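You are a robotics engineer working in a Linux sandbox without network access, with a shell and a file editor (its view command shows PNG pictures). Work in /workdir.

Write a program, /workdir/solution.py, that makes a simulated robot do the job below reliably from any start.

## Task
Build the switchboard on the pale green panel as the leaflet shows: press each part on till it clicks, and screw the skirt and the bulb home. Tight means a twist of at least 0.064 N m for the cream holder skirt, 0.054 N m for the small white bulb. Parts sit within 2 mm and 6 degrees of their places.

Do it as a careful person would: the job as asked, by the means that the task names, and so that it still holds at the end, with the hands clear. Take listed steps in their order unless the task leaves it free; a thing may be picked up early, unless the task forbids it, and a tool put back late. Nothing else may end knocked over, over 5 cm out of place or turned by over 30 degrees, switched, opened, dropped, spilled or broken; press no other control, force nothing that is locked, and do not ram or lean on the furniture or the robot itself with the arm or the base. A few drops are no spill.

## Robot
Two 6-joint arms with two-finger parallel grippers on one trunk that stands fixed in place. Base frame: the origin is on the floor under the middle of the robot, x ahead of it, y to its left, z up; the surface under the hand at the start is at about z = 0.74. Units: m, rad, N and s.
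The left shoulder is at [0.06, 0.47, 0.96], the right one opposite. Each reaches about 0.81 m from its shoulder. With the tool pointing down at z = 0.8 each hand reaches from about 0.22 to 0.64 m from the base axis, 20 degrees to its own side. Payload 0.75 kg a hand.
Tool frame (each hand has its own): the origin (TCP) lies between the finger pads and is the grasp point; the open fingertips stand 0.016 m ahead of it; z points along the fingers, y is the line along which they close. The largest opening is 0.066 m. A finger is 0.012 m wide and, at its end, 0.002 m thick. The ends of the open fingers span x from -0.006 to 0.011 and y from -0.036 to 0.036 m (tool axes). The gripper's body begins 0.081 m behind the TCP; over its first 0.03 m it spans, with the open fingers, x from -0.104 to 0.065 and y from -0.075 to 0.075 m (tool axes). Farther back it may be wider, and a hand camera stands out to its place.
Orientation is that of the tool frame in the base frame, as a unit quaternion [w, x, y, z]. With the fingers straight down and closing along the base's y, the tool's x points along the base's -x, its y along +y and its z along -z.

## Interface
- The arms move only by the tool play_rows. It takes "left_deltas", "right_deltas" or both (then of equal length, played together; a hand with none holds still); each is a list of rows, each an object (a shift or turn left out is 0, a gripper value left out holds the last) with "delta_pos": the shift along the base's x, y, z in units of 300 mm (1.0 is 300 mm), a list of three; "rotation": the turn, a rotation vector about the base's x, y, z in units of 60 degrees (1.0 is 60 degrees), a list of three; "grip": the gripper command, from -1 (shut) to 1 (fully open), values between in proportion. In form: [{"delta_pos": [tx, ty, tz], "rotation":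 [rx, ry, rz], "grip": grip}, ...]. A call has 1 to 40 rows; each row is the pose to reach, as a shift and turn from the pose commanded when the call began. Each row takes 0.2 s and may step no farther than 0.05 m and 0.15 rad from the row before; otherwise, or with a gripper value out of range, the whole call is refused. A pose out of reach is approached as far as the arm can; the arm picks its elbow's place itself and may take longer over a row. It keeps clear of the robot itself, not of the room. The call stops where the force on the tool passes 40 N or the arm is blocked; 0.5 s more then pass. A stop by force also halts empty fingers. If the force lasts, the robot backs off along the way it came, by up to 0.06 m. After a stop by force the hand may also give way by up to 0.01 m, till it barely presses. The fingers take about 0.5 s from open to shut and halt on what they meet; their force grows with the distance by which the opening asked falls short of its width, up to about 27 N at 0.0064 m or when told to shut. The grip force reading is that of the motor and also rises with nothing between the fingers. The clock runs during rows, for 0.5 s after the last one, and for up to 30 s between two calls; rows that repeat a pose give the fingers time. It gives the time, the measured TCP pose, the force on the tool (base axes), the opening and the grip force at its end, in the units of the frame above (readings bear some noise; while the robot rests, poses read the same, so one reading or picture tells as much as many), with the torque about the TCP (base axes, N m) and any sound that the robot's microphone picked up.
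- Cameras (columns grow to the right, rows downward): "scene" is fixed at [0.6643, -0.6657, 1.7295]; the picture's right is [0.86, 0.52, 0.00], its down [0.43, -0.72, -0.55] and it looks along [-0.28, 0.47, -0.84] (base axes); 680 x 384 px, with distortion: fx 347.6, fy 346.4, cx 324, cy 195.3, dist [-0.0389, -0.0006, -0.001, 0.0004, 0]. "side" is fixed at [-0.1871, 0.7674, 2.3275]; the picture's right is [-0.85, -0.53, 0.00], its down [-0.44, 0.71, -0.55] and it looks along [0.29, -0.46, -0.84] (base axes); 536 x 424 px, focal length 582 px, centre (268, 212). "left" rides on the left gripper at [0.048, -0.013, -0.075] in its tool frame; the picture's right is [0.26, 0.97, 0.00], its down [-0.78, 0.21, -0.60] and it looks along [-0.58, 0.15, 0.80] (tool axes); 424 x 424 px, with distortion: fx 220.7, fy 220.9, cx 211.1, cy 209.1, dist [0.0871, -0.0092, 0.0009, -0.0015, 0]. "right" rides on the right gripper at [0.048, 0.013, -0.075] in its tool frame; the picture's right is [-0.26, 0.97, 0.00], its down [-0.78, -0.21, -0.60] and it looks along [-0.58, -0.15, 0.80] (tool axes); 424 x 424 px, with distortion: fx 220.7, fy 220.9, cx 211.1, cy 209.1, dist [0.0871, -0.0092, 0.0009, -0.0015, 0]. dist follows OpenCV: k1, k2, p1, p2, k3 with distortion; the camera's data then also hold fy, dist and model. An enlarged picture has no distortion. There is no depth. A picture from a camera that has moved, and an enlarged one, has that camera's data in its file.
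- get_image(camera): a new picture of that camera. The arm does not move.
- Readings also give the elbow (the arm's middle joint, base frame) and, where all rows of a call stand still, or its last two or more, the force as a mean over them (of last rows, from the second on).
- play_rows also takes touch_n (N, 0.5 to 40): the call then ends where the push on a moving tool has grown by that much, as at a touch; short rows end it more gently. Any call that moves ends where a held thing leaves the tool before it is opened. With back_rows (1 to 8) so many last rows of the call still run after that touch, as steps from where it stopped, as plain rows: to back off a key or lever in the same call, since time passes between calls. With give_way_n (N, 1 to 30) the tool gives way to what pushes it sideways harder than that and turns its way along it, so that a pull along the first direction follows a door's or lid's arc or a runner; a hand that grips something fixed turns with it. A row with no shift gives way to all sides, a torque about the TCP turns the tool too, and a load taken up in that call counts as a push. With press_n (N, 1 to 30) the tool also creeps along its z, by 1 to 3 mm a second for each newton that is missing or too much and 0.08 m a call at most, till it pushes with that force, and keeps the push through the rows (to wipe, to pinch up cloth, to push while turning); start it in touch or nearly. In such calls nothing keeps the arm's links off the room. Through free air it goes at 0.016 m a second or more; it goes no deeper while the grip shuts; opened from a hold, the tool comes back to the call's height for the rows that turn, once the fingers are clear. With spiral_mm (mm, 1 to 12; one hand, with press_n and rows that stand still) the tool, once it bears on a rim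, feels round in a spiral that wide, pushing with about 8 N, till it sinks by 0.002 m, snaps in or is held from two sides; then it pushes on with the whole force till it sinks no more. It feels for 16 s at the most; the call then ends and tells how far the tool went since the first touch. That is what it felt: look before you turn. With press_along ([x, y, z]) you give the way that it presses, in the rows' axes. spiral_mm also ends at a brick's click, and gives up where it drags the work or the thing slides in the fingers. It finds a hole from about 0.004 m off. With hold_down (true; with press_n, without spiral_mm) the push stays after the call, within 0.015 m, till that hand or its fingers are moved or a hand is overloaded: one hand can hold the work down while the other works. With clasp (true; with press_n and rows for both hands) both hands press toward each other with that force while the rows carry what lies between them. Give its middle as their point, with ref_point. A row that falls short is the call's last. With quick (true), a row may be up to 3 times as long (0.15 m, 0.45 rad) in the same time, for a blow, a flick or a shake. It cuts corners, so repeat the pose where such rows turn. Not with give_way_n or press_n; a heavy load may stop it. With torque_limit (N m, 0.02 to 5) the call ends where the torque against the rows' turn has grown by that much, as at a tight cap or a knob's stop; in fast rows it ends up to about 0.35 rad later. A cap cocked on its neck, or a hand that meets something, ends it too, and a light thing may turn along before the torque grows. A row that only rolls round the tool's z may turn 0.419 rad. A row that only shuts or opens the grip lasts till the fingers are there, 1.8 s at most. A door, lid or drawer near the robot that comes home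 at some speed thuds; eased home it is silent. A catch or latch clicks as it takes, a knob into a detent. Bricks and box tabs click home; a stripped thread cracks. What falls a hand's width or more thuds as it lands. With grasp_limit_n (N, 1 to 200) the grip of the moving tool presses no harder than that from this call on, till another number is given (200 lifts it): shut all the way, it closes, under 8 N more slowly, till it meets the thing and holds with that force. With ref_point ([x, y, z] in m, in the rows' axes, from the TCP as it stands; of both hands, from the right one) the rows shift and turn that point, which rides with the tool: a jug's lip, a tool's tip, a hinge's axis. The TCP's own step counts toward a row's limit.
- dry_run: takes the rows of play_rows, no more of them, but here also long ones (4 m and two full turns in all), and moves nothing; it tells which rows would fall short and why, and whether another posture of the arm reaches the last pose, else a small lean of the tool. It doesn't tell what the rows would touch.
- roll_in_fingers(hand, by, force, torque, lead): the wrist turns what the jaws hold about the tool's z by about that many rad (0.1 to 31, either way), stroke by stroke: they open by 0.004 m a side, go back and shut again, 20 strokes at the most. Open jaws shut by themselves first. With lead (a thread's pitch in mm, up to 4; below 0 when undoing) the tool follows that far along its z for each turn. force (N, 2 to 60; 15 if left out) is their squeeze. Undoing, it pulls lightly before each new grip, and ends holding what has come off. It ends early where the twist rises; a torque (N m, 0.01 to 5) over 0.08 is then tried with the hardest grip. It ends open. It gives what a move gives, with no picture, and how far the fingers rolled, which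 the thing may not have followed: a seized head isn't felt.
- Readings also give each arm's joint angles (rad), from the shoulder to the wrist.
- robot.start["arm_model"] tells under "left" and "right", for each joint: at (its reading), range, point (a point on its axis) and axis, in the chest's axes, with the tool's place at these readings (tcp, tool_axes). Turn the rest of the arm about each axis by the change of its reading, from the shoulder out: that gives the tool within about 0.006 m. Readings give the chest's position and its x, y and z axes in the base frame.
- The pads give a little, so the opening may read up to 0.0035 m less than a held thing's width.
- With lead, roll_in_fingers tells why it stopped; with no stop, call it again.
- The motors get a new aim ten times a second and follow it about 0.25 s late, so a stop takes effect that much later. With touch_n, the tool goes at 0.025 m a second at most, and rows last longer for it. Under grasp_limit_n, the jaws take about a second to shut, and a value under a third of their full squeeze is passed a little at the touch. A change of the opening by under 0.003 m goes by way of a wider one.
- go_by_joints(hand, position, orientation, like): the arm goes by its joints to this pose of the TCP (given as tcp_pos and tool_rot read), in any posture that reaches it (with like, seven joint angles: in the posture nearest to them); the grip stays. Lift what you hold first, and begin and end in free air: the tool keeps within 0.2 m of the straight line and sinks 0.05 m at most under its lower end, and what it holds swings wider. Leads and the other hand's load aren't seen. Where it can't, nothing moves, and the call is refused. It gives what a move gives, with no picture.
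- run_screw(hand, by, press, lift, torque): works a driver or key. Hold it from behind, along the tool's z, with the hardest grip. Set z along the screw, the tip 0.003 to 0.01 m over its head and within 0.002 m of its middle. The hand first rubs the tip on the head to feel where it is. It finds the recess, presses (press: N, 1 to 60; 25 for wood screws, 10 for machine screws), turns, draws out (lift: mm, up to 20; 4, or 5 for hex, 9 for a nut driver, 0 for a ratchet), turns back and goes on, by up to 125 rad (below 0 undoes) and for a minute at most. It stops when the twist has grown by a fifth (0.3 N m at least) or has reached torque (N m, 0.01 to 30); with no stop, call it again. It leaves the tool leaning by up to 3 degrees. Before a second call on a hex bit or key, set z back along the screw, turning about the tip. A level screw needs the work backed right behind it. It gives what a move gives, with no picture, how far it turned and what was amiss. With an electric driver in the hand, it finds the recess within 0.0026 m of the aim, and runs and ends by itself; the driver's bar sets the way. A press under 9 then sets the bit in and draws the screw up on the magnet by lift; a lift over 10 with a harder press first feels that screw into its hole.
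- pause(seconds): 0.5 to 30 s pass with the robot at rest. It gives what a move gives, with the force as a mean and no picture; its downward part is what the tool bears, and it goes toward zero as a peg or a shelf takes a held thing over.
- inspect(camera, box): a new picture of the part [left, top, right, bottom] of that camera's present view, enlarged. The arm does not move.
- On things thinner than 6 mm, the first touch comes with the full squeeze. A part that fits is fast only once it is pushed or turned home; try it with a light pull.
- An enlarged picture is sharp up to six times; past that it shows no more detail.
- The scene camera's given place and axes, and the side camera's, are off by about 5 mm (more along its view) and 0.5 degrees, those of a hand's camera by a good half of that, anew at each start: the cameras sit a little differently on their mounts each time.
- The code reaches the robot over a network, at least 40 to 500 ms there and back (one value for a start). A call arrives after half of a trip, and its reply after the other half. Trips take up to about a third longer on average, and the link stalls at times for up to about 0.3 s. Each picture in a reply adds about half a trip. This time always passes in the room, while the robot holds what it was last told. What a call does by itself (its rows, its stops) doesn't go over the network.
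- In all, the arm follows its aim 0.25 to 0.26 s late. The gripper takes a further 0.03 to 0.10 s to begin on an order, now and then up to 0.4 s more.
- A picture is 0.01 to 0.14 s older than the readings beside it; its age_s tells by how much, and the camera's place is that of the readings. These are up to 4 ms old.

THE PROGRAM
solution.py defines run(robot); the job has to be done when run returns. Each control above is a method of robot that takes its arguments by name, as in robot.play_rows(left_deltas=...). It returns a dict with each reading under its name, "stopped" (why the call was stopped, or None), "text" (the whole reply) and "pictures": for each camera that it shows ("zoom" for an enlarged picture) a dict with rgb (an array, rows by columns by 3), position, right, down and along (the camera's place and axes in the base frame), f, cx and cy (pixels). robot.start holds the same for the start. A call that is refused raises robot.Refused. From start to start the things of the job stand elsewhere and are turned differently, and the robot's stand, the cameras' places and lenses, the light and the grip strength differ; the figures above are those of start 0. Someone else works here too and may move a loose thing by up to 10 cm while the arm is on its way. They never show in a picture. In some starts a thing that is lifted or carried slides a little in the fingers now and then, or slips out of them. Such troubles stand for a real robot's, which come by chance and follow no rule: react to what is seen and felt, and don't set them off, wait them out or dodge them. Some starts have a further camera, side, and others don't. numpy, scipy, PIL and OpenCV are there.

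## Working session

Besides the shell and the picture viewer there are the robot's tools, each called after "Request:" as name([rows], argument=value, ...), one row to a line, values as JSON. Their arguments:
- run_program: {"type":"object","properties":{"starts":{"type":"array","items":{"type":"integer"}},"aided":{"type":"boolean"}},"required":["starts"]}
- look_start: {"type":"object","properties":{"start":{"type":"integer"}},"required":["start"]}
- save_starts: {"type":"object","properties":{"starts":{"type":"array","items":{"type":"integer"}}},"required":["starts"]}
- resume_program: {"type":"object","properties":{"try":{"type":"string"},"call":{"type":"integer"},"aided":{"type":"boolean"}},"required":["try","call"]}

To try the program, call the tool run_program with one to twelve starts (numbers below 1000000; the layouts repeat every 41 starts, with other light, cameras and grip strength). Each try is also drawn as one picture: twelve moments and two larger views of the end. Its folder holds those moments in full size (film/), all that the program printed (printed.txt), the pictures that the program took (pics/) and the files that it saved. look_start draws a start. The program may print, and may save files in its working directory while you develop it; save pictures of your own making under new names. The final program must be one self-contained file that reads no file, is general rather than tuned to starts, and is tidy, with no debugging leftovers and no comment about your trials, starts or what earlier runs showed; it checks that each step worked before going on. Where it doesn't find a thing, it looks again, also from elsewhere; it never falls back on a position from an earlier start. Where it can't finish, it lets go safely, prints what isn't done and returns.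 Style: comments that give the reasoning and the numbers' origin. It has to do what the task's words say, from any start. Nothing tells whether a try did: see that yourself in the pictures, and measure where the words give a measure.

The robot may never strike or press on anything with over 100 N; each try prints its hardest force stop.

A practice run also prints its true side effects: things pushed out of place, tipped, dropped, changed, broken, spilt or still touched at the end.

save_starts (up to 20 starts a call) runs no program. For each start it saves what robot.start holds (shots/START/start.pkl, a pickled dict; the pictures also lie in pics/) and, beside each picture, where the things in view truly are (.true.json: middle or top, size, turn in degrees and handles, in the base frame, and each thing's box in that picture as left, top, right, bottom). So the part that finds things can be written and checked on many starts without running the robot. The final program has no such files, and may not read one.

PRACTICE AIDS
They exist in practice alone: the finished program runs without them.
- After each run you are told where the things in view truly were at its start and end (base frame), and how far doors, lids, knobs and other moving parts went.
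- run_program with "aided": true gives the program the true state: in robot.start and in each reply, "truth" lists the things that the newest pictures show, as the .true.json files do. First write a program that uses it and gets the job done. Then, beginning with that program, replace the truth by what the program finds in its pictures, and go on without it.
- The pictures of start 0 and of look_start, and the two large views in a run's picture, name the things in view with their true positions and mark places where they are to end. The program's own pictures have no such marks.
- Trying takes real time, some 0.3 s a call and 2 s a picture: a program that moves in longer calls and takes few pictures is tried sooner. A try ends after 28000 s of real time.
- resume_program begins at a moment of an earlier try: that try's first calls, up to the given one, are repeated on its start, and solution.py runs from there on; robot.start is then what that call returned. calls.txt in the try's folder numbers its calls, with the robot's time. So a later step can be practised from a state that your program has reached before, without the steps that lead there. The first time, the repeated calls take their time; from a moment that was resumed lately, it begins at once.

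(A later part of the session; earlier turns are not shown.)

```bash
cd /workdir; cat src/e_room.py src/f_find.py src/f_fit.py
```

```text
# ---------------------------------------------------------------------------------------------
# Clearances
# ---------------------------------------------------------------------------------------------

def box_points(low, high, spacing):
    """Points on the faces of a box."""
    axes = [np.linspace(a, b, int(np.ceil((b - a) / spacing)) + 1) for a, b in zip(low, high)]
    points = np.stack(np.meshgrid(*axes, indexing="ij"), -1).reshape(-1, 3)
    return points[((points == low) | (points == high)).any(1)]


def finger_points():
    points = []
    for z in (16, 13, 10, 7, 4, 0, -4, -8, -13, -18, -24, -30, -37, -45, -53, -64):
        left, right, inner, outer = finger_section(z)
        for x in np.linspace(left, right, 3 if z > -10 else 5):
            points += [(x, inner, z), (x, outer, z)]
    return np.array(points) * MM


FINGER = finger_points()
# Rail, motor, the camera housings on either side, and the wrist (tool frame, mm).
HAND_BODY = np.vstack([box_points(low, high, 16) for low, high in (
    ((-22, -75, -100), (22, 75, -77)), ((-39, -25, -135), (29, 25, -85)),
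    ((-105, -23, -135), (-58, 23, -91)), ((36, -25, -94), (61, 25, -70)),
    ((-40, -40, -200), (40, 40, -168)))]) * MM


def fingers_at(opening):
    one = FINGER + [0, opening / 2, 0]
    return np.vstack([one, one * [1, -1, 1]])


def hand_at(opening):
    return np.vstack([fingers_at(opening), HAND_BODY])


def clearance(poses, points, solids, enough=0.03):
    """For each pose, the least distance of the points that it carries from the solids."""
    poses = np.asarray(poses).reshape(-1, 4, 4)
    least = np.full(len(poses), float(enough))
    if not len(poses):
        return least
    # Points are taken in small bunches, and only bunches near a solid are looked at closely.
    _, bunch = np.unique(np.floor(points / 0.045), axis=0, return_inverse=True)
    members = [points[bunch.ravel() == k] for k in range(bunch.max() + 1)]
    middles = np.array([m.mean(0) for m in members])
    radii = np.array([np.linalg.norm(m - c, axis=1).max() for m, c in zip(members, middles)])
    placed = carry(poses, middles)
    for solid in solids:
        near = solid.distance(placed) - radii < least[:, None]
        for k in np.flatnonzero(near.any(0)):
            which = np.flatnonzero(near[:, k])
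            closest = solid.distance(carry(poses[which], members[k])).min(1)
            least[which] = np.minimum(least[which], closest)
    return least


def aimed_poses(arm, target, distances, rng, count=2500, widest=55 * DEG):
    """Joint angles from which the hand's camera sees the target just beyond the fingertips.

    Also gives the tool poses and the lines of sight.
    """
    azimuth, slant = rng.uniform(-np.pi, np.pi, count), widest * rng.uniform(0, 1, count)
    sight_turn = spin(2, azimuth) @ spin(1, -slant) @ spin(2, rng.uniform(-np.pi, np.pi, count))
    # This line of sight, 12 degrees from the fingers' own direction, is free of them.
    rotation = sight_turn @ DOWNWARD @ spin(1, 12 * DEG)
    sight = -sight_turn[..., 2]
    eye = target - sight * rng.uniform(*distances, (count, 1))
    tools = frame(rotation, eye - rotation @ arm.mount[:3, 3])
    q = arm.joints_for(tools)
    good = (arm.room(q) > 0.02) & (np.abs(q[:, 3]) < 1.4)
    return q[good], tools[good], sight[good]


# What stands fixed round the panel: corners in its frame (mm), from pictures laid on that frame.
FIXTURES = {"table": ((-900, -1200, -200), (900, 1200, -23)),
            "board": ((-95, -524, -40), (195, 316, -14)),
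            "corner blocks": ((-72, -243, -30), (131, 36, -1)),
            "panel": ((-62, -233, -30), (121, 26, 0)),
            "rims": ((-55, -223, 0), (111, 15, 4.2)),
            "nest 1": ((16, 141, -20), (69, 167, -8)),
            "nest 2": ((16, 208, -20), (69, 234, -8)),
            "cup": ((123, -409, -20), (161, -371, 4.5))}
TABLE_CORNERS = np.array([(-172, -700), (420, 495)]) * MM
# The robot's stand and the arms' feet, grown by the room that the robot itself keeps from them.
STAND = [Solid(np.eye(4), (-0.4, -0.8, 0), (0.19, 0.8, 0.835)),
         Solid(np.eye(4), (-0.09, 0.32, 0), (0.21, 0.62, 0.86), True),
         Solid(np.eye(4), (-0.09, -0.62, 0), (0.21, -0.32, 0.86), True)]
# The leaflet is an A3 sheet that leans back by 30 degrees behind the board, turned a little.
LEAFLET = Shape(sweep(["white", (0, 0, 0), (0.6, 210, 0), (0.6, 210, 297), (0, 0, 297)]))
# What it hides, with 3 mm to spare and with the prop behind it.
LEAFLET_BLOCK = loft([[(back, 214, z), (-3, 214, z), (-3, -214, z), (back, -214, z)]
                      for back, z in ((0, -4), (150, 85), (2, 301))]).reshape(-1, 4, 3)


def leaflet_pose(panel, yaw=0.0, aside=0.0):
    return panel @ frame(spin(2, yaw) @ spin(1, 30 * DEG), (0.247, aside - 0.1, -0.019))


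class Thing:
    """A part that has been seen."""

    def __init__(self, name, kind, pose, quality=1.0):
        self.name, self.kind, self.pose, self.quality = name, kind, pose, quality
        self.examined = self.seated = self.clicked = self.tight = False

    @property
    def middle(self):
        return carry(self.pose, self.kind.shape.middle[None])[0]

    @property
    def corners(self):
        return carry(self.pose, self.kind.shape.corners)


class Room:
    """All that is known to stand on the table."""

    def __init__(self, panel):
        # The board may slide. What lies on the table is counted from where the panel stood at first.
        self.panel, self.table, self.things = panel, panel, []
        # Until it has been measured, the leaflet may be this much nearer or farther to a side.
        self.leaflet, self.leaflet_doubt = leaflet_pose(panel), np.array([25, 45, 0]) * MM
        # Until the parts have been found, the room up to the top of a standing bulb is taboo.
        self.unseen = [Solid(np.eye(4), (0, -1, 0), (1, 1, BOARD_Z + 85 * MM))]

    def fixtures(self):
        return {name: Solid(self.panel, np.array(low) * MM, np.array(high) * MM, name == "cup")
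                for name, (low, high) in FIXTURES.items()}

    def loose(self):
        return [thing for thing in self.things if not thing.seated]

    def is_covered(self, thing):
        """Whether another part sits on this one."""
        offsets = [(other.pose - thing.pose)[:3, 3] for other in self.things if other.seated]
        return any(np.hypot(x, y) < 5 * MM < z for x, y, z in offsets)

    def move_panel(self, motion, point, share=1.0):
        """Shift the board and what is on it, on the level, by a share of a motion seen at a point."""
        rotation = spin(2, share * turn_vector(motion[:3, :3])[2])
        shift = share * (carry(motion, point[None])[0] - point) * [1, 1, 0]
        level = frame(rotation, point + shift - rotation @ point)
        for thing in self.things:
            if self.floor(thing.middle) > BOARD_Z - 4 * MM:
                thing.pose = level @ thing.pose
        self.panel = level @ self.panel

    def solids(self, arm, without=None):
        """What this arm has to keep clear of, the other arm's parking place included."""
        ys = sorted(-arm.side * np.array([0.4, 0.8]))
        return (list(self.fixtures().values()) + STAND + self.unseen
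                + [Solid(np.eye(4), (-0.1, ys[0], 0.93), (0.44, ys[1], 1.5)),
                   Solid(self.leaflet, (-0.001, -0.212, -0.01) - self.leaflet_doubt,
                         (0.1, 0.212, 0.3) + self.leaflet_doubt)]
                + [s for t in self.things if t is not without for s in t.kind.solids(t.pose)])

    def floor(self, points):
        """The height of what bears a part above each of the points."""
        local = (points - self.panel[:3, 3]) @ self.panel[:3, :3] / MM
        heights = np.full(points.shape[:-1], -np.inf)
        for name, (low, high) in FIXTURES.items():
            over = ((local[..., :2] > low[:2]) & (local[..., :2] < high[:2])).all(-1)
            if name in ("table", "board", "panel"):
                heights = np.where(over, np.maximum(heights, high[2]), heights)
        # A part that has missed its seat may lie on those that are in theirs.
        for thing in self.things * bool(heights.max() == 0):
            place = (thing.pose - self.panel)[:3, 3] @ self.panel[:3, :3] / MM
            for x, y, _, top in thing.kind.blocks / MM if thing.seated else ():
                over = (np.abs(local - place)[..., :2] < (x, y)).all(-1)
                heights = np.where(over, np.maximum(heights, place[2] + top), heights)
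        return self.panel[2, 3] + heights * MM

    def screens(self, without=None):
        """The faces of the leaflet and of the seated parts, which hide what is behind them."""
        return np.vstack([carry_faces(self.leaflet, LEAFLET_BLOCK)]
                         + [carry_faces(t.pose, t.kind.shape.faces) for t in self.things
                            if t.seated and t is not without])
# ---------------------------------------------------------------------------------------------
# Finding parts by their colours
# ---------------------------------------------------------------------------------------------

# Colours as (log green, log red/green, log blue/green), counted from those of the board's wood,
# which takes out exposure and colour cast. Each has its middle on faces that look up, and its
# spread: to the dark side (shade), to the bright side, and in hue.
GROUNDS = {"board": ((0, 0, 0), (0.55, 0.2, 0.05)), "table": ((-0.21, -0.4, 0.15), (0.55, 0.25, 0.06)),
           "panel": ((0.39, -0.24, 0.2), (0.5, 0.12, 0.04)), "cup": ((-0.25, 0.1, -0.05), (0.6, 0.15, 0.05))}
PAINTS = {"black": ((-0.9, -0.14, 0.25), (1.2, 0.3, 0.1)), "white": ((0.45, -0.13, 0.22), (0.5, 0.3, 0.06)),
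          "grey": ((0.25, -0.16, 0.26), (0.5, 0.25, 0.06)), "cream": ((0.44, -0.1, 0.14), (0.45, 0.3, 0.05)),
          "brown": ((-0.6, 0.27, -0.05), (0.7, 0.3, 0.08)), "red": ((-0.9, 1.05, 0.12), (0.9, 0.5, 0.3)),
          "blue": ((-0.05, -0.58, 0.65), (0.6, 0.3, 0.15)), "steel": ((-0.05, -0.12, 0.22), (0.5, 0.5, 0.08)),
          "brass": ((0.2, 0.12, -0.45), (0.7, 0.4, 0.2))}
# Paints that make up one blob, and the main colours of the parts that such a blob may be.
FAMILIES = ((("black", "steel"), ("black",)), (("brown",), ("brown",)), (("red",), ("red",)),
            (("white", "grey", "cream", "blue", "brass"), ("white", "grey", "cream", "steel")))


def likeness(colours, middle, spread):
    off = colours - np.array(middle, np.float32)
    light = off[..., 0] / np.where(off[..., 0] < 0, spread[0], spread[1])
    return np.exp(-0.5 * (light ** 2 + (off[..., 1] ** 2 + off[..., 2] ** 2) / spread[2] ** 2))


def paint_odds(view, room):
    """For each paint a half-size map: 1 where a pixel has it, -1 where not, 0 where unknown."""
    logs = np.log(cv2.resize(view.rgb.astype(np.float32), None, fx=0.5, fy=0.5,
                             interpolation=cv2.INTER_AREA) + 4)
    colours = np.dstack([logs[..., 1], logs[..., 0] - logs[..., 1], logs[..., 2] - logs[..., 1]])
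    pixels = np.moveaxis(np.indices(logs.shape[:2])[::-1], 0, -1).reshape(-1, 2) * 2 + 0.5
    ground = view.on_level(pixels, BOARD_Z)
    local = carry(inverse(room.table), ground)[:, :2]
    known = ((local > TABLE_CORNERS[0]) & (local < TABLE_CORNERS[1])).all(1)
    # The leaflet's foot is lower than the board, so the rays are followed farther.
    known &= ~hidden(view.on_level(pixels, BOARD_Z - 20 * MM), view.eye, np.vstack([view.screens, room.screens()]))
    known, near, expected = known.reshape(logs.shape[:2]), {}, np.zeros_like(colours)
    fixtures = room.fixtures()
    for name in ("table", "board", "panel"):
        flat = np.c_[ground[:, :2], np.full(len(ground), fixtures[name].pose[2, 3])]
        beyond = fixtures[name].distance(flat).reshape(known.shape)
        expected[beyond < 0], near[name] = GROUNDS[name][0], beyond < 25 * MM
    near["cup"] = near["board"]
    # The light's own colour is what most of the ground agrees on; it may drift over the picture.
    surplus = colours - expected
    cast = np.median(surplus[known], 0) if known.any() else np.zeros(3, np.float32)
    for reach in (80, 80, 30):
        weight = (likeness(surplus - cast, (0, 0, 0), (0.25, 0.25, 0.06)) * known).astype(np.float32)
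        total = cv2.blur(np.dstack([surplus * weight[..., None], weight]), (2 * reach + 1,) * 2)
        cast = (total[..., :3] + 0.02 * cast) / (total[..., 3:] + 0.02)
    colours -= cast
    bare = np.max([likeness(colours, *GROUNDS[name]) * near[name] for name in GROUNDS], 0) + 0.04
    odds = [0.6 * likeness(colours, *PAINTS[name]) for name in PAINTS]
    return np.array([(paint - bare) / (paint + bare) * known for paint in odds], np.float32)


def paint_gain(shape, poses, views):
    """For each view and pose, the area in which the picture has the shape's paints, less the rest.

    Glare can make a part look like wood in one view, so what speaks against it counts a tenth.
    """
    paints = np.array([list(PAINTS).index(colour) for colour in shape.spot_colours])
    # Sides take on the colour of the ground, so they count half.
    trust = 0.75 + 0.25 * np.clip(2 * poses[:, 2, :3] @ shape.spot_normals.T - 1, -1, 1)
    points, gains = carry(poses, shape.spots), []
    for view in views:
        toward = ((view.eye - poses[:, :3, 3])[:, None] @ poses[:, :3, :3])[:, 0]
        sizes = shape.spot_sizes[(toward @ DIRECTIONS.T).argmax(1)]
        pixels = view.project(points)[0]
        column, row = np.moveaxis((np.clip(pixels, 0, view.size - 1) / 2).astype(int), -1, 0)
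        gains.append((sizes * trust * view.odds[paints, row, column] * view.contains(pixels)).sum(1))
    return np.maximum(gains, 0.1 * np.array(gains))


def resting(shape, rotations, places, room):
    """Poses with the shape's middle over the places (x, y) and its lowest point on the floor."""
    heights = (shape.corners - shape.middle) @ rotations[:, 2].T
    middles = np.c_[places, np.zeros(len(places))]
    middles[:, 2] = room.floor(middles) - heights.min(0)
    return frame(rotations, middles - rotations @ shape.middle)


def paint_search(kind, rest, spots, views, room, rng):
    """The best pose by paint for one way of lying, with the middle near one of the spots (x, y)."""
    count = 80 if kind.shape.rounded and rest[2, 2] ** 2 > 0.9 else 260
    # A guess is x, y, yaw, and two small tilts.
    guesses = np.c_[spots[rng.integers(len(spots), size=count)], rng.uniform(-np.pi, np.pi, count),
                    np.zeros((count, 2))]
    for spread in (1, 0.6, 0.35, 0):
        rotations = spin(2, guesses[:, 2]) @ spin(0, guesses[:, 3]) @ spin(1, guesses[:, 4]) @ rest
        poses = resting(kind.shape, rotations, guesses[:, :2], room)
        gains = paint_gain(kind.shape, poses, views).mean(0) * (1 - 0.3 * (guesses[:, 3:] ** 2).sum(1))
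        best = np.argsort(-gains)[:5]
        jitter = rng.normal(size=(60, 5)) * [3 * MM, 3 * MM, 0.2, 0.15, 0.15] * spread
        guesses = np.vstack([guesses[best], np.repeat(guesses[best], 12, 0) + jitter])
    return gains[best[0]], poses[best[0]]


def lying_doubt(shift, rise, tilt, yaw):
    return np.diag([shift * MM, shift * MM, rise * MM, tilt * DEG, tilt * DEG, yaw * DEG]) ** 2


def refine(kind, pose, views, room, blurs=(2.5, 2, 1.5, 1.2, 1, 0.7, 0.5, 0.4)):
    """Fit a loose part to the edges: flat on its floor, unless a tilted pose fits plainly better."""
    shape, screens = kind.shape, [np.vstack([v.screens, room.screens()]) for v in views]
    free, free_share = fit(shape, pose, views, lying_doubt(5, 4, 14, 15), screens, blurs)
    up = free[2, :3]
    turned = (np.array(kind.rests)[:, None] @ kind.turns[:, :3, :3])[:, :, 2].reshape(-1, 3)
    level = turned[(turned @ up).argmax()]
    if shape.rounded:
        level = np.r_[unit(up[:2]) * np.linalg.norm(level[:2]), level[2]]
    righting = unit(np.cross(level, up)) * angle_between(level, up)
    middle = carry(free, shape.middle[None])
    flat = resting(shape, (free[:3, :3] @ turn(righting))[None], middle[:, :2], room)[0]
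    # Near the board's edge, the part may be on either level.
    rises = np.unique(room.floor(square(middle, 7 * MM, 7 * MM))) - room.floor(middle)
    flat, flat_share = max((fit(shape, shifted(flat, rise * UP), views, lying_doubt(5, 1.2, 0.5, 15), screens,
                                blurs[2:]) for rise in rises), key=lambda entry: entry[1])
    return (free, free_share) if free_share > flat_share + 0.04 else (flat, flat_share)


def views_on(point, views, most=3):
    """Those of the views that show the point, the most central first."""
    showing = [(np.abs(v.project(point)[0] - v.size / 2).max(), k) for k, v in enumerate(views)
               if v.shows(point[None])]
    return [views[k] for _, k in sorted(showing)[:most]]


def detail(shape, pose, views):
    """How much edge a pose claims: a plain side fits wherever one with a hollow does, but explains less."""
    outlines = [shape.outline(carry(inverse(pose), view.eye[None])[0]) for view in views]
    return sum(shape.edge_lengths[ids] @ marks for ids, marks in outlines)


def turned_about(thing, rotation):
    """The thing's pose after a turn about its own middle."""
    return frame(rotation, thing.middle - rotation @ thing.middle) @ thing.pose


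def right_way_round(bush, views):
    """A bush's two ends differ only in their bevels, by half a millimetre, which takes a finer fit."""
    shape = bush.kind.shape
    return max(bush.pose, bush.pose @ frame(spin(0, np.pi), 2 * shape.middle), key=lambda pose: fit(
        shape, pose, views, lying_doubt(1, 1, 2, 2), blurs=(0.5, 0.35, 0.25, 0.15, 0.15))[1] + 0.01 * pose[2, 2])


def identify(spots, area, names, views, room, kinds, rng, hints):
    """The thing that best explains a blob whose pixels lie over the spots, or None.

    The hints are things as they were last known.
    """
    def judge(name, pose):
        shape = kinds[name].shape
        pose, share = refine(kinds[name], pose, views, room)
        gains = paint_gain(shape, pose[None], views)
        purity = gains.max() / shape.spot_sizes.sum(1).mean()
        # Most parts stand upright, which decides between poses that look alike.
        return (gains.mean() * share ** 2 * detail(shape, pose, views) ** 0.5 * (1 + 0.06 * pose[2, 2]),
                Thing(name, kinds[name], pose, share * min(purity / 0.4, 1)))

    tries = []
    for name in names:
        kind = kinds[name]
        if 0.25 * area < kind.shape.spot_sizes.sum(1).max() < 9 * area:
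            tries += [(*paint_search(kind, rest, spots, views, room, rng), name) for rest in kind.rests]
    tries.sort(key=lambda entry: -entry[0])
    judged = [judge(name, pose) for gain, pose, name in tries[:7] if gain > max(0.6 * tries[0][0], 0)]
    judged += [judge(hint.name, hint.pose) for hint in hints
               if hint.name in names and np.linalg.norm(spots - hint.middle[:2], axis=1).min() < 8 * MM]
    if not judged:
        return None
    best = max(judged, key=lambda entry: entry[0])[1]
    # Paint hardly tells which way the top of a part points that lies on its side.
    judged += [judge(thing.name, turned_about(thing, spin(2, np.pi))) for _, thing in judged
               if thing.name == best.name and abs(thing.pose[2, 2]) < 0.7]
    best = max(judged, key=lambda entry: entry[0])[1]
    if 0.15 < best.quality < 0.5:
        # A poor fit may be a part that lies tipped, on the board's edge or on something else.
        for tip in turn(20 * DEG * spin(2, np.arange(4) * np.pi / 2)[:, 0] @ room.panel[:3, :3].T):
            judged.append(judge(best.name, turned_about(best, tip)))
        best = max(judged, key=lambda entry: entry[0])[1]
    if best.name == "bush":
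        best.pose = right_way_round(best, views)
    return best


def blobs(view, paints):
    """Pixels (of the full picture) of each patch that has one of the paints."""
    odds = view.odds[[list(PAINTS).index(paint) for paint in paints]].max(0)
    mask = (cv2.GaussianBlur(odds, (0, 0), 1.2) > 0.25).astype(np.uint8)
    for contour in cv2.findContours(mask, cv2.RETR_EXTERNAL, cv2.CHAIN_APPROX_SIMPLE)[0]:
        filled = cv2.drawContours(np.zeros_like(mask), [contour], 0, 1, -1)
        yield np.argwhere(filled)[:, ::-1] * 2 + 0.5


def find_things(views, room, kinds, rng, near=None, within=np.inf, hints=()):
    """The parts in the views that the room doesn't hold yet, optionally only those near a point."""
    patches, found = [], room.loose()
    known = len(found)
    for view in views:
        view.odds = paint_odds(view, room)
        for paints, colours in FAMILIES:
            names = [name for name, kind in kinds.items() if kind.colour in colours]
            patches += [(view, pixels, names) for pixels in blobs(view, paints)]
    # A second round takes up what is left of blobs in which two parts touch.
    for view, pixels, names in sorted(patches, key=lambda patch: -len(patch[1])) * 2:
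        whole = len(pixels)
        for thing in found:
            hull = cv2.convexHull(view.project(thing.corners)[0].astype(np.float32))
            cover = cv2.fillConvexPoly(np.zeros(view.size[::-1], np.uint8), hull.astype(np.int32), 1)
            cover = cv2.dilate(cover, np.ones((7, 7), np.uint8))
            pixels = pixels[cover[pixels[:, 1].astype(int), pixels[:, 0].astype(int)] == 0]
        points = view.on_level(pixels, BOARD_Z + 12 * MM)
        if near is not None:
            points = points[np.linalg.norm((points - near)[:, :2], axis=1) < within]
        if len(points) < 8:
            continue
        middle = points.mean(0)
        area = len(points) * (2 * np.linalg.norm(middle - view.eye) / view.f) ** 2
        # The smallest part, a bush, shows 150 square mm. A found part leaves a fringe of its blob.
        if area < (60 if len(points) > 0.15 * whole else 200) * MM ** 2:
            continue
        chosen = [view] + [v for v in views_on(middle, views) if v is not view][:2]
        spots = middle + (points - middle) * rng.uniform(0, 1, (len(points), 1))
        spots = spots[:, :2] + rng.normal(size=(len(spots), 2)) * 3 * MM
        thing = identify(spots, area, names, chosen, room, kinds, rng, hints)
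        if thing and thing.quality > 0.2 and not any(overlap(thing, other) for other in found):
            found.append(thing)
    return found[known:]


def find_by_edges(name, kind, point, views, room, rng, count=400):
    """A part within about 3 cm of a point on the panel, or None.

    On top of seated parts it doesn't stand out by its paint, so many poses are simply tried.
    """
    def merit(entry):
        pose, share = entry
        sunk = room.floor(carry(pose, kind.shape.middle[None]))[0] - carry(pose, kind.shape.corners)[:, 2].min()
        return share ** 2 * detail(kind.shape, pose, views) ** 0.5 * (-5 * MM < sunk < 12 * MM)

    rests = np.array(kind.rests)[rng.integers(len(kind.rests), size=count)]
    poses = resting(kind.shape, spin(2, rng.uniform(0, 2 * np.pi, count)) @ rests,
                    point[:2] + rng.normal(size=(count, 2)) * 11 * MM, room)
    fits = [(pose, 0) for pose in poses]
    for blurs, keep in (((4, 3, 2, 1.4), 40), ((3, 2, 1.4, 1, 0.7, 0.5), 1)):
        fits = [fit(kind.shape, pose, views, lying_doubt(6, 5, 15, 20), blurs=blurs) for pose, _ in fits]
        fits = sorted(fits, key=merit)[-keep:]
    log('  by edges', fits[0][1], fits[0][0][:3, 2:].T)  #DEV
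    return Thing(name, kind, *fits[0]) if fits[0][1] > 0.5 else None


def overlap(a, b):
    """Whether two things claim the same room."""
    return any(solid.distance(carry(one.pose, one.kind.shape.spots)).min() < -5 * MM
               or solid.distance(one.middle) < 0
               for one, other in ((a, b), (b, a)) for solid in other.kind.solids(other.pose))


def find_leaflet(views, panel):
    """The leaflet's pose from its edges, or None."""
    fits = [fit(LEAFLET, leaflet_pose(panel, yaw * DEG, aside * MM), views, lying_doubt(15, 2, 1.5, 5),
                blurs=(10, 8, 6, 6, 4, 3, 2, 1, 0.7))
            for yaw in (-4.5, 0, 4.5) for aside in (-45, -22, 0, 22, 45)]
    pose, share = max(fits, key=lambda entry: entry[1])
    log('leaflet %.2f' % share, (pose - panel)[:3, 3] * 1e3)  #DEV
    return pose if share > 0.7 else None
# ---------------------------------------------------------------------------------------------
# Fitting a shape to the edges in pictures
# ---------------------------------------------------------------------------------------------

def slopes(view):
    """The picture's structure tensor, on a scale that gives dark things their contrast too."""
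    if not hasattr(view, "tensor"):
        light = cv2.GaussianBlur(np.log(view.rgb.astype(np.float32) + 14), (0, 0), 1.1)
        gx, gy = (cv2.Sobel(light, -1, k, 1 - k) / 8 for k in (1, 0))
        view.tensor = np.dstack([(gx * gx).mean(2), (gx * gy).mean(2), (gy * gy).mean(2)])
    return view.tensor


def match_edges(shape, pose, view, blur, screens):
    """Compare the shape's outline with the picture, looking some `blur` metres to each side.

    Gives for each sample that should show: its point, the direction in which it can be told
    to move, how far the picture's edge lies that way, its weight, and how well it is found.
    """
    ids, marks = shape.outline(carry(inverse(pose), view.eye[None])[0])
    points, ways = carry(pose, shape.edge_points[ids]), shape.edge_ways[ids] @ pose[:3, :3].T
    pixels, depth = view.project(points)
    keep = view.contains(pixels, 4) & ~hidden(points, view.eye, screens)
    if keep.sum() < 6:
        return None
    points, ways, pixels, depth = points[keep], ways[keep], pixels[keep], depth[keep]
    across = np.cross(unit(points - view.eye), ways)
    weights = marks[keep] * shape.edge_lengths[ids[keep]] * np.linalg.norm(across, axis=1)
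    across = unit(across)
    run = unit(view.project(points + 1e-4 * ways)[0] - pixels)
    normal = np.c_[-run[:, 1], run[:, 0]]
    scale = ((view.project(points + 1e-4 * across)[0] - pixels) * normal).sum(1) / 1e-4
    normal, scale = normal * np.sign(scale)[:, None], np.maximum(np.abs(scale), 1)
    width = np.maximum(blur * scale, 0.8)[:, None]
    reach = int(min(2.6 * np.median(width), 60)) + 2
    steps = np.arange(-reach, reach + 1)
    line = (pixels[:, None] + steps[:, None] * normal[:, None]).astype(np.float32)
    xx, xy, yy = np.moveaxis(cv2.remap(slopes(view), line, None, cv2.INTER_LINEAR), -1, 0)
    nx, ny = normal[:, :1], normal[:, 1:]
    power = np.maximum(xx * nx * nx + 2 * xy * nx * ny + yy * ny * ny, 1e-10)
    slope = np.sqrt(power)
    before, here, after = slope[:, :-2], slope[:, 1:-1], slope[:, 2:]
    offsets = steps[1:-1] + 0.5 * (before - after) / np.minimum(before - 2 * here + after, -1e-6)
    # An edge counts by its slope (0.015 a pixel is thrice the grain) and if it runs the right way.
    strength = ((here >= before) & (here > after)) * here ** 2 / (here ** 2 + 0.015 ** 2)
    strength *= np.minimum(power / (xx + yy + 1e-10), 1)[:, 1:-1] ** 5
    belief = strength * np.exp(-0.5 * (offsets / width) ** 2)
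    found = belief.max(1)
    belief *= strength * np.sqrt(here)
    shifts = (belief * offsets).sum(1) / (belief.sum(1) + 1e-9) / scale
    return points, across, shifts, weights, found


def fit(shape, pose, views, doubt, screens=None, blurs=(2.0, 1.5, 1.0, 0.7, 0.5, 0.35, 0.3), prior=None):
    """Move a shape onto the edges in the views; gives its pose and the share of edges found.

    `doubt` is the 6 x 6 covariance (shift of the middle, turn) of the prior pose, which is the
    starting pose unless given. `screens` holds, for each view, the faces that hide things.
    """
    prior = pose if prior is None else prior
    screens = screens or [view.screens for view in views]
    stiffness, share = np.linalg.inv(doubt), 0.0
    # Each camera's own place is uncertain too, so each view may see the shape a little shifted.
    for view in views:
        view.shift = np.zeros(3)
    for blur in np.array(blurs) * MM:
        middle = carry(pose, shape.middle[None])[0]
        astray = np.r_[middle - carry(prior, shape.middle[None])[0],
                       turn_vector(pose[:3, :3] @ prior[:3, :3].T)]
        matrix, pull, seen, due, terms = stiffness.copy(), -stiffness @ astray, 0.0, 1e-9, []
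        for view, screen in zip(views, screens):
            matched = match_edges(shape, shifted(pose, view.shift), view, blur, screen)
            if matched is None:
                continue
            points, across, shifts, weights, found = matched
            seen, due = seen + weights @ found, due + weights.sum()
            rows = np.c_[across, np.cross(points - view.shift - middle, across)]
            # Each 8 mm of edge counts as one measurement, good to about the blur.
            weighted = rows.T * weights * found / (8 * MM) / (0.2 * MM + 0.6 * blur) ** 2
            own, own_pull = weighted @ rows, weighted @ (shifts + across @ view.shift)
            give = np.linalg.inv(own[:3, :3] + np.eye(3) / view.doubt ** 2)
            matrix += own - own[:, :3] @ give @ own[:3]
            pull += own_pull - own[:, :3] @ give @ own_pull[:3]
            terms.append((view, give @ own_pull[:3], give @ own[:3]))
        step = np.linalg.solve(matrix, pull)
        for view, shift, slope in terms:
            view.shift = shift - slope @ step
        rotation = turn(step[3:])
        pose, share = frame(rotation, middle + step[:3] - rotation @ middle) @ pose, seen / due
    return pose, share
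```

```bash
cd /workdir; cat src/j_hands.py src/k_screw.py
```

```text
# ---------------------------------------------------------------------------------------------
# Handling the parts
# ---------------------------------------------------------------------------------------------

# The grip force that lifts any limit on it.
HARDEST = 200
# A close-fitting cap that clicks while it is gripped is jerked into line, and that levers the
# part beneath it out of its catch. So these are let go once they are on, and then pressed.
CAPS = ("knob", "lens", "cover")
# After so many failures with one grasp, a part is put down and looked at afresh.
PATIENCE = 3


class Hands(Sight):
    """Takes parts, sets them down and presses them on."""

    hold = None
    # How many catches should be holding by now.
    due = 0

    @property
    def loose_catches(self):
        return self.due - sum(arm.snaps - arm.pops for arm in self.arms)

    def hover_over(self, arm, tool, way, least, points, solids):
        """The lowest pose along a way from the tool's that leaves room to arrive from aside."""
        poses = shifted(tool, (least + np.array([0, 12, 25, 40, 55, 70]) * MM)[:, None] * way)
        room = clearance(poses, points, solids, 12 * MM) - (arm.room(arm.joints_for(poses)) < 0)
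        return poses[room.argmax()]

    def come_over(self, arm, tool, opening):
        hover = self.hover_over(arm, tool, way_out(tool), 30 * MM, hand_at(opening), self.room.solids(arm))
        self.travel(arm, arm.joints_for(hover), opening)

    def come_down(self, arm, tool):
        arm.move(shifted(tool, 18 * MM * way_out(tool)), 0.008)
        arm.move(shifted(tool, 3 * MM * way_out(tool)), 0.006)
        left = arm.settle(tool, PINCH, 1 * MM)
        log('  at', (arm.pose - tool)[:3, 3] * 1e3, arm.force)  #DEV
        if left > 4 * MM:
            raise Trouble("the fingers have met something")

    def let_go(self, arm):
        """Open the fingers as wide as the neighbours allow, and rise clear."""
        if arm.grip == -1:
            solids = self.room.solids(arm, self.hold and self.hold.thing)
            openings = np.minimum(arm.width + np.array([13, 11, 9, 7]) * MM, FULL_OPENING)
            room = [clearance(arm.pose, fingers_at(opening), solids, 2 * MM)[0] for opening in openings]
            arm.open_to(openings[np.argmax(np.round(room, 4))], grasp_limit_n=HARDEST)
        self.hold = None
        arm.move(self.hover_over(arm, arm.pose, way_out(arm.pose), 30 * MM, hand_at(arm.width),
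                                 self.room.solids(arm)), 0.008)

    def take(self, thing, taking):
        arm = taking.arm
        self.come_over(arm, taking.pose @ taking.grasp, taking.opening)
        thing.pose = self.see_lying(arm, thing, taking.pose)
        self.come_down(arm, thing.pose @ taking.grasp)
        arm.open_to(0)
        grasp = squared(inverse(thing.pose) @ arm.pose, thing.kind.shape, taking.width, arm.width)
        self.hold = hold = Hold(arm, thing, grasp, taking.width)
        log('  shut %.1f' % (arm.width * 1e3))  #DEV
        # A rough grasp may jam askew. That is good enough to move the part, but not to seat it.
        hold.failures = PATIENCE * taking.rough
        if hold.firm or taking.rough and hold.filled:
            arm.move(shifted(arm.pose, 25 * MM * UP), 0.01)
        else:
            arm.open_to(taking.opening)
        if not hold.filled:
            raise Trouble(f"the {thing.name} is not in the fingers")
        self.see_held(hold)

    def lift_clear(self, hold):
        """Rise straight up first: a part that is still in a seat would drag the board along."""
        arm = hold.arm
        if hold.pose[2, 3] < PANEL_Z + 60 * MM:
            arm.move(self.hover_over(arm, arm.pose, UP, 12 * MM, hold.spots,
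                                     self.room.solids(arm, hold.thing)), 0.006)

    def bring(self, hold, goal, height):
        """Carry the thing to at least this height over its goal."""
        arm = hold.arm
        hover = self.hover_over(arm, goal @ hold.grasp, UP, height, np.vstack([hand_at(arm.width), hold.spots]),
                                self.room.solids(arm, hold.thing))
        self.travel(arm, arm.joints_for(hover), hold=hold)
        if not hold.filled:
            raise Trouble(f"the {hold.thing.name} has left the fingers")

    def check_grasp(self, hold, goal, planned):
        """A part that has slid on the way may need the hand where it can't be."""
        distance, angle = gap(hold.grasp, planned)
        if distance > 2.5 * MM or angle > 4 * DEG:
            cost = rate_poses(hold.arm, (goal @ hold.grasp)[None], np.array([hold.width + LEAVING_GAP]),
                              self.room.solids(hold.arm, hold.thing))
            if not np.isfinite(cost[0]):
                raise Trouble(f"the {hold.thing.name} has slid in the fingers")

    def set_down(self, hold, place):
        arm, planned = hold.arm, hold.grasp
        self.bring(hold, place, 20 * MM)
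        # A part that can't be made out in the fingers is put down as it was last seen.
        if hold.failures <= PATIENCE:
            self.see_held(hold)
            self.check_grasp(hold, place, planned)
        tool = place @ hold.grasp
        arm.move(shifted(tool, 6 * MM * UP), 0.008)
        # Aiming 1.5 mm too low makes sure of the touch, at a force of about a newton.
        arm.move(shifted(tool, -1.5 * MM * UP), 0.003, free=False)
        log('  down', (arm.pose - tool)[:3, 3] * 1e3, arm.force)  #DEV
        hold.thing.pose = place
        self.let_go(arm)

    def line_up(self, hold, seat, depth):
        """Bring the thing to 3 mm above the seat's mouth; gives the seat as it is seen there."""
        arm, planned = hold.arm, hold.grasp
        self.bring(hold, seat, depth + 18 * MM)
        seen = self.see_both(hold, seat)
        for height in (9 * MM, 6 * MM, 6 * MM):
            self.check_grasp(hold, seat, planned)
            before = seen @ hold.grasp
            arm.move(shifted(before, (depth + height) * UP), 0.006)
            state(arm, hold.grasp, seen, 'near')  #DEV
            seen = self.see_both(hold, seat)
            if gap(before, seen @ hold.grasp)[0] < 1.5 * MM:
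                break
        # Half of what was seen is put down to the arm's errors, half to the board having slid.
        self.room.move_panel(seen @ inverse(seat), seat[:3, 3], 0.5)
        if hold.failures:
            # The same pictures would lead to the same miss, so a further try goes a little aside.
            seen = shifted(seen, spin(2, self.rng.uniform(0, 2 * np.pi)) @ [0.8 * MM, 0, 0])
        for height in (5.5 * MM, 3 * MM):
            if hold.height(seen) > depth + height + 1 * MM:
                arm.steer(shifted(seen @ hold.grasp, (depth + height) * UP), hold.foot)
                state(arm, hold.grasp, seen, 'step')  #DEV
        arm.settle(shifted(seen @ hold.grasp, (depth + 3 * MM) * UP), hold.foot)
        state(arm, hold.grasp, seen, 'mouth')  #DEV
        return seen

    def slide_in(self, hold, seat, height):
        """Lower the thing to a height over its seat; tells whether it got there."""
        arm, snaps, misses = hold.arm, hold.arm.snaps, 0
        while hold.height(seat) > height and arm.snaps == snaps:
            if misses > 2:
                return hold.height(seat) < height + 1 * MM
            # A thing that hangs is pressed by a newton more each time.
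            before = hold.height(seat)
            down = max(before - 3 * MM, height - 1.2 * MM) - misses * 2 * MM
            arm.steer(shifted(seat @ hold.grasp, down * UP), hold.foot, free=False)
            state(arm, hold.grasp, seat, 'in%d' % misses)  #DEV
            misses += hold.height(seat) > before - 0.7 * MM
        return True

    def press(self, arm, most):
        """Push straight down, harder and harder up to `most` newtons, till something clicks."""
        give, lag, start, snaps = arm.give(arm.q), arm.lag_after(SINKING), arm.pose, arm.snaps
        for force in range(3, most + 1, 3):
            sunk = -arm.astray(start, PINCH)[2]
            # No catch, with the play of the joints, takes more than 16 mm; a part that tips jams.
            if self.loose_catches <= 0 or arm.snaps > snaps or sunk > 16 * MM or gap(start, arm.pose)[1] > 5 * DEG:
                break
            # The aim follows the hand down but not aside, which keeps the part upright.
            if arm.play([arm.joints_for(shifted(start, -sunk * UP)) - arm.offsets - lag + force * give]):
                break
            log('     F%d' % force, arm.astray(start, PINCH) * 1e3, turn_vector(arm.pose[:3, :3] @ start[:3, :3].T) / DEG, arm.force)  #DEV
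            if np.linalg.norm(arm.force) > 37:
                break
        arm.relax(3)

    def press_on(self, hold, seat, step):
        """Slide the part into its seat and, unless it is a cap, press till it clicks."""
        arm, thing, seat = hold.arm, hold.thing, self.line_up(hold, seat, step.depth)
        snaps = arm.snaps
        try:
            is_in = self.slide_in(hold, seat, step.bearing + 1 * MM * (thing.name in CAPS))
            if thing.name not in CAPS and arm.snaps == snaps:
                # A few newtons take a part down the rim's chamfer, if that is what it hangs on.
                self.press(arm, 18 if is_in else 9)
            state(arm, hold.grasp, seat, 'relaxed')  #DEV
            # A part that is in but has not clicked lines itself up once it is let go.
            thing.seated = is_in or hold.height(seat) < step.bearing
        finally:
            # Once it has clicked it must not be lifted again: the panel would come with it.
            thing.clicked = arm.snaps > snaps
            thing.seated |= thing.clicked
        if not thing.seated:
            raise Trouble(f"the {thing.name} does not go into its seat")

    def push_home(self, thing, most):
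        """Press on the top of a part in its seat with the fingertips, all but shut."""
        leans, azimuths = np.mgrid[-52.5:53:7.5, 0:360:15].reshape(2, -1) * DEG
        rotations = spin(2, azimuths) @ spin(1, leans) @ DOWNWARD
        # The tips' end runs from x = -2 to 7 mm; under a leaning hand its lower corner bears.
        tips = ([2.5, 0, 16] - np.sign(leans)[:, None] * [4.5, 0, 0]) * MM
        touches = frame(rotations, thing.kind.blocks[:, 3].max() * UP - (rotations @ tips[..., None])[..., 0])
        choices = []
        for arm in self.arms:
            tools = thing.pose @ touches
            costs = rate_poses(arm, tools, np.full(len(tools), 1 * MM), self.room.solids(arm, thing))
            costs += 0.7 * np.abs(arm.joints_for(tools) - arm.q).sum(1) + 3 * (arm is not self.active)
            choices.append((costs.min(), arm, costs.argmin()))
        cost, arm, k = min(choices, key=lambda choice: choice[0])
        if not np.isfinite(cost):
            return self.press_again(thing, most)
        # Shut fingers would hide a small part from the camera.
        self.come_over(arm, thing.pose @ touches[k], 35 * MM)
        seat, astray = self.see_seated(arm, thing, thing.pose)
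        tool, snaps = shifted(seat @ touches[k], max(astray[2, 3], 0) * UP), arm.snaps
        arm.open_to(1 * MM)
        arm.move(shifted(tool, 9 * MM * UP), 0.008)
        arm.settle(shifted(tool, 4 * MM * UP), tips[k])
        arm.steer(shifted(tool, -0.5 * MM * UP), tips[k], free=False)
        log('    tips', arm.astray(tool, tips[k]) * 1e3, arm.force)  #DEV
        if arm.snaps == snaps:
            self.press(arm, most)
        thing.clicked |= arm.snaps > snaps
        if thing.name in CAPS:
            # Tips that part to both sides leave without dragging at the cap.
            arm.open_to(2 * thing.kind.blocks[0, 0] + 9 * MM)
        self.let_go(arm)

    def press_again(self, thing, most):
        """Take hold of a part in its seat, gently so as not to jolt it, and press it home.

        A part that has never clicked and won't now stays in the fingers, to be lifted out.
        """
        grasps, choices = Grasps(thing.kind), []
        # The fingertips keep 5 mm above the rim, or they would come to bear on that instead.
        tips = carry(thing.pose @ grasps.poses, FINGER)[..., 2].min(1) - self.room.panel[2, 3]
        grasps.poses = shifted(grasps.poses, np.maximum(9.5 * MM - tips, 0)[:, None] * UP)
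        openings = grasps.widths + LEAVING_GAP + 2 * MM
        for arm in self.arms:
            costs, turns = rate_places(arm, thing.kind, thing.pose[None], grasps.poses, openings,
                                       self.room.solids(arm, thing))
            k = (costs[0] + grasps.costs).argmin()
            choices.append((costs[0, k] + grasps.costs[k] + (arm is not self.active), arm, k,
                            thing.kind.turns[turns[0, k]] @ grasps.poses[k]))
        cost, arm, k, grasp = min(choices, key=lambda choice: choice[0])
        if not np.isfinite(cost):
            log('  no grasp on', thing.name)  #DEV
            return
        self.come_over(arm, thing.pose @ grasp, openings[k])
        seat, astray = self.see_seated(arm, thing, thing.pose)
        self.come_down(arm, shifted(seat @ grasp, max(astray[2, 3], 0) * UP))
        snaps = arm.snaps
        arm.grip_gently(HARDEST)
        self.hold = Hold(arm, thing, grasp, grasps.widths[k])
        if not self.hold.firm:
            raise Missing(thing)
        self.press(arm, most)
        thing.clicked |= arm.snaps > snaps
        if not thing.clicked:
            thing.seated, self.hold.failures = False, PATIENCE
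            raise Trouble(f"the {thing.name} does not click")
        self.let_go(arm)
# ---------------------------------------------------------------------------------------------
# Screwing
# ---------------------------------------------------------------------------------------------

PITCHES = {"skirt": 2.5 * MM, "bulb": 3.6 * MM}
# The robot's stop on torque leaves out the joints' friction, so this is well over the 0.064 and
# 0.054 N m that are asked.
TIGHT = 0.09
# How hard the hand pushes down and grips (N) in a stroke. The stop comes late, so with the first
# pair the fingers slip at about 0.15 N m, before the holder's catch gives at 0.2. But 3 N from
# aside on the bulb undo that catch too. Then the holder turns along, unless it is pressed on the
# panel hard enough for friction to hold it, which is what the other pairs are for.
EFFORTS = ((4, 10), (9, 20), (14, 27))
# Strokes are planned in notches, and made in rows that turn slowly.
NOTCH, ROW_TURN = 15 * DEG, 5 * DEG


class Screwing(Hands):
    """Turns a part about its own axis, so the hand may lean as far as its reach needs."""

    def set_on(self, hold, seat, step):
        """Lower the part onto the start of its thread."""
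        seat = self.line_up(hold, seat, step.depth)
        # The thread jerks a part into line as it takes it. In a firm grip that would lever the
        # holder out of its catch, so the part is let go just above it.
        if not self.slide_in(hold, seat, step.bearing + 3 * MM):
            raise Trouble(f"the {hold.thing.name} does not go down onto its thread")
        hold.thing.seated = True

    def plan_strokes(self, thing, seat):
        """The arm, the grasp at which a stroke begins, its width, and the stroke's angle."""
        grasps, best = Grasps(thing.kind), (np.inf,)
        # With the tool's axis through the part's, an upright hand turns by its last joint alone.
        held = thing.kind.turns[::-1, None] @ grasps.poses @ frame(position=PINCH * [1, 0, 0])
        openings = np.tile(grasps.widths + TAKING_GAP, len(held))
        for arm in self.arms:
            costs = rate_poses(arm, (seat @ held).reshape(-1, 4, 4), openings, self.room.solids(arm, thing))
            costs = worst = costs.reshape(held.shape[:2]) + grasps.costs
            q = arm.joints_for(seat @ held)
            # From one notch to the next no joint may have to swing round.
            costs = np.where(np.abs(q - np.roll(q, 1, 0)).max(-1) < 3 * NOTCH, costs, np.inf)
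            for notches in range(1, 9):
                worst = np.maximum(worst, np.roll(costs, -notches, 0))
                first, k = np.unravel_index(worst.argmin(), worst.shape)
                best = min(best, (worst[first, k] + 30 / notches, arm, held[first, k], grasps.widths[k],
                                  notches * NOTCH), key=lambda choice: choice[0])
        if not np.isfinite(best[0]):
            raise Trouble(f"no hand can turn the {thing.name}")
        log('  strokes', best[1].name, 'cost %.1f lean %.0f angle %.0f' % (best[0], angle_between(best[2][:3, 2], -UP) / DEG, best[4] / DEG))  #DEV
        return best[1:]

    def stroke(self, hold, seat, height, angle, push, grip):
        """Grip the part and turn it clockwise.

        Gives the angle by which the hand turned, and whether it met the twist of a tight part.
        """
        arm, angles = hold.arm, np.linspace(0, angle, int(round(angle / ROW_TURN)) + 1)
        poses = seat @ frame(spin(2, -angles)) @ hold.grasp
        left = arm.settle(shifted(poses[0], height * UP), PINCH, 1 * MM)
        arm.grip_gently(grip)
        if left > 5 * MM or arm.width > hold.width + 2.5 * MM:
            raise Trouble(f"the fingers have missed their place on the {hold.thing.name}")
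        if not hold.firm:
            raise Missing(hold.thing)
        # The hand follows the thread and keeps pushing, so that it never pulls at the holder.
        heights = hold.height(seat) - PITCHES[hold.thing.name] * angles / (2 * np.pi)
        path = arm.joints_for(shifted(poses, heights[:, None] * UP))[1:]
        aims = [aim + push * arm.give(q) for q, aim in zip(path, arm.aims_for(path, SINKING)[0])]
        start, t0 = arm.pose, arm.torque[2]  #DEV
        stopped = arm.play(aims, torque_limit=TIGHT)
        turned = angles[np.argmin([gap(arm.pose, pose)[1] for pose in poses])]
        log('   stroke h %.1f turned %.0f dz %.1f tw %.2f>%.2f w %.1f sq %.1f' % (height * 1e3, turned / DEG, (arm.pose - start)[2, 3] * 1e3, t0, arm.torque[2], arm.width * 1e3, arm.squeeze), arm.force, 'push', push, 'loose', self.loose_catches, 'STOP' if stopped else '')  #DEV
        if not stopped:
            arm.relax(2)
        elif "torque" not in stopped:
            raise Trouble(stopped)
        arm.open_to(hold.width + TAKING_GAP, grasp_limit_n=HARDEST)
        arm.regain_aim()
        return turned, bool(stopped)

    def screw_home(self, thing, home):
        """Turn till the part is down and tight."""
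        arm, grasp, width, angle = self.plan_strokes(thing, home)
        hold, stops, effort, idle = Hold(arm, thing, grasp, width), 0, 0, 0.0
        self.come_over(arm, thing.pose @ grasp, width + TAKING_GAP)
        seat, astray = self.see_seated(arm, thing, home)
        self.come_down(arm, shifted(seat @ grasp, astray[2, 3] * UP))
        lowest = astray[2, 3]
        # Five turns leave room for finding the start of the longer thread, which has three.
        for _ in range(int(10 * np.pi / angle) + 4):
            turned, stopped = self.stroke(hold, seat, astray[2, 3], angle, *EFFORTS[effort])
            height = max(astray[2, 3] - PITCHES[thing.name] * turned / (2 * np.pi), 0)
            back = np.linspace(turned, 0, int(2 * turned / NOTCH) + 2)
            arm.follow(arm.joints_for(shifted(seat @ frame(spin(2, -back)) @ grasp, height * UP)))
            thing.pose = shifted(home, height * UP)
            seat, astray = self.see_seated(arm, thing, home)
            down = astray[2, 3] < 2.5 * MM
            # A hitch in the thread may stop one stroke. The part is tight when another one
            # reaches the twist as well, before the hand has turned by much more than the pads give.
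            stops += stopped and down
            if stopped and stops >= (2 if turned < 35 * DEG else 3):
                thing.tight = True
                return self.let_go(arm)
            idle = 0.0 if astray[2, 3] < lowest - 0.5 * MM else idle + turned
            lowest = lowest if idle else astray[2, 3]
            # If the part turns without sinking, the fingers slip or the holder turns along.
            if idle > (85 if down else 300) * DEG:
                effort, idle = min(effort + 1, len(EFFORTS) - 1), 0.0
        raise Trouble(f"the {thing.name} does not come home")
```

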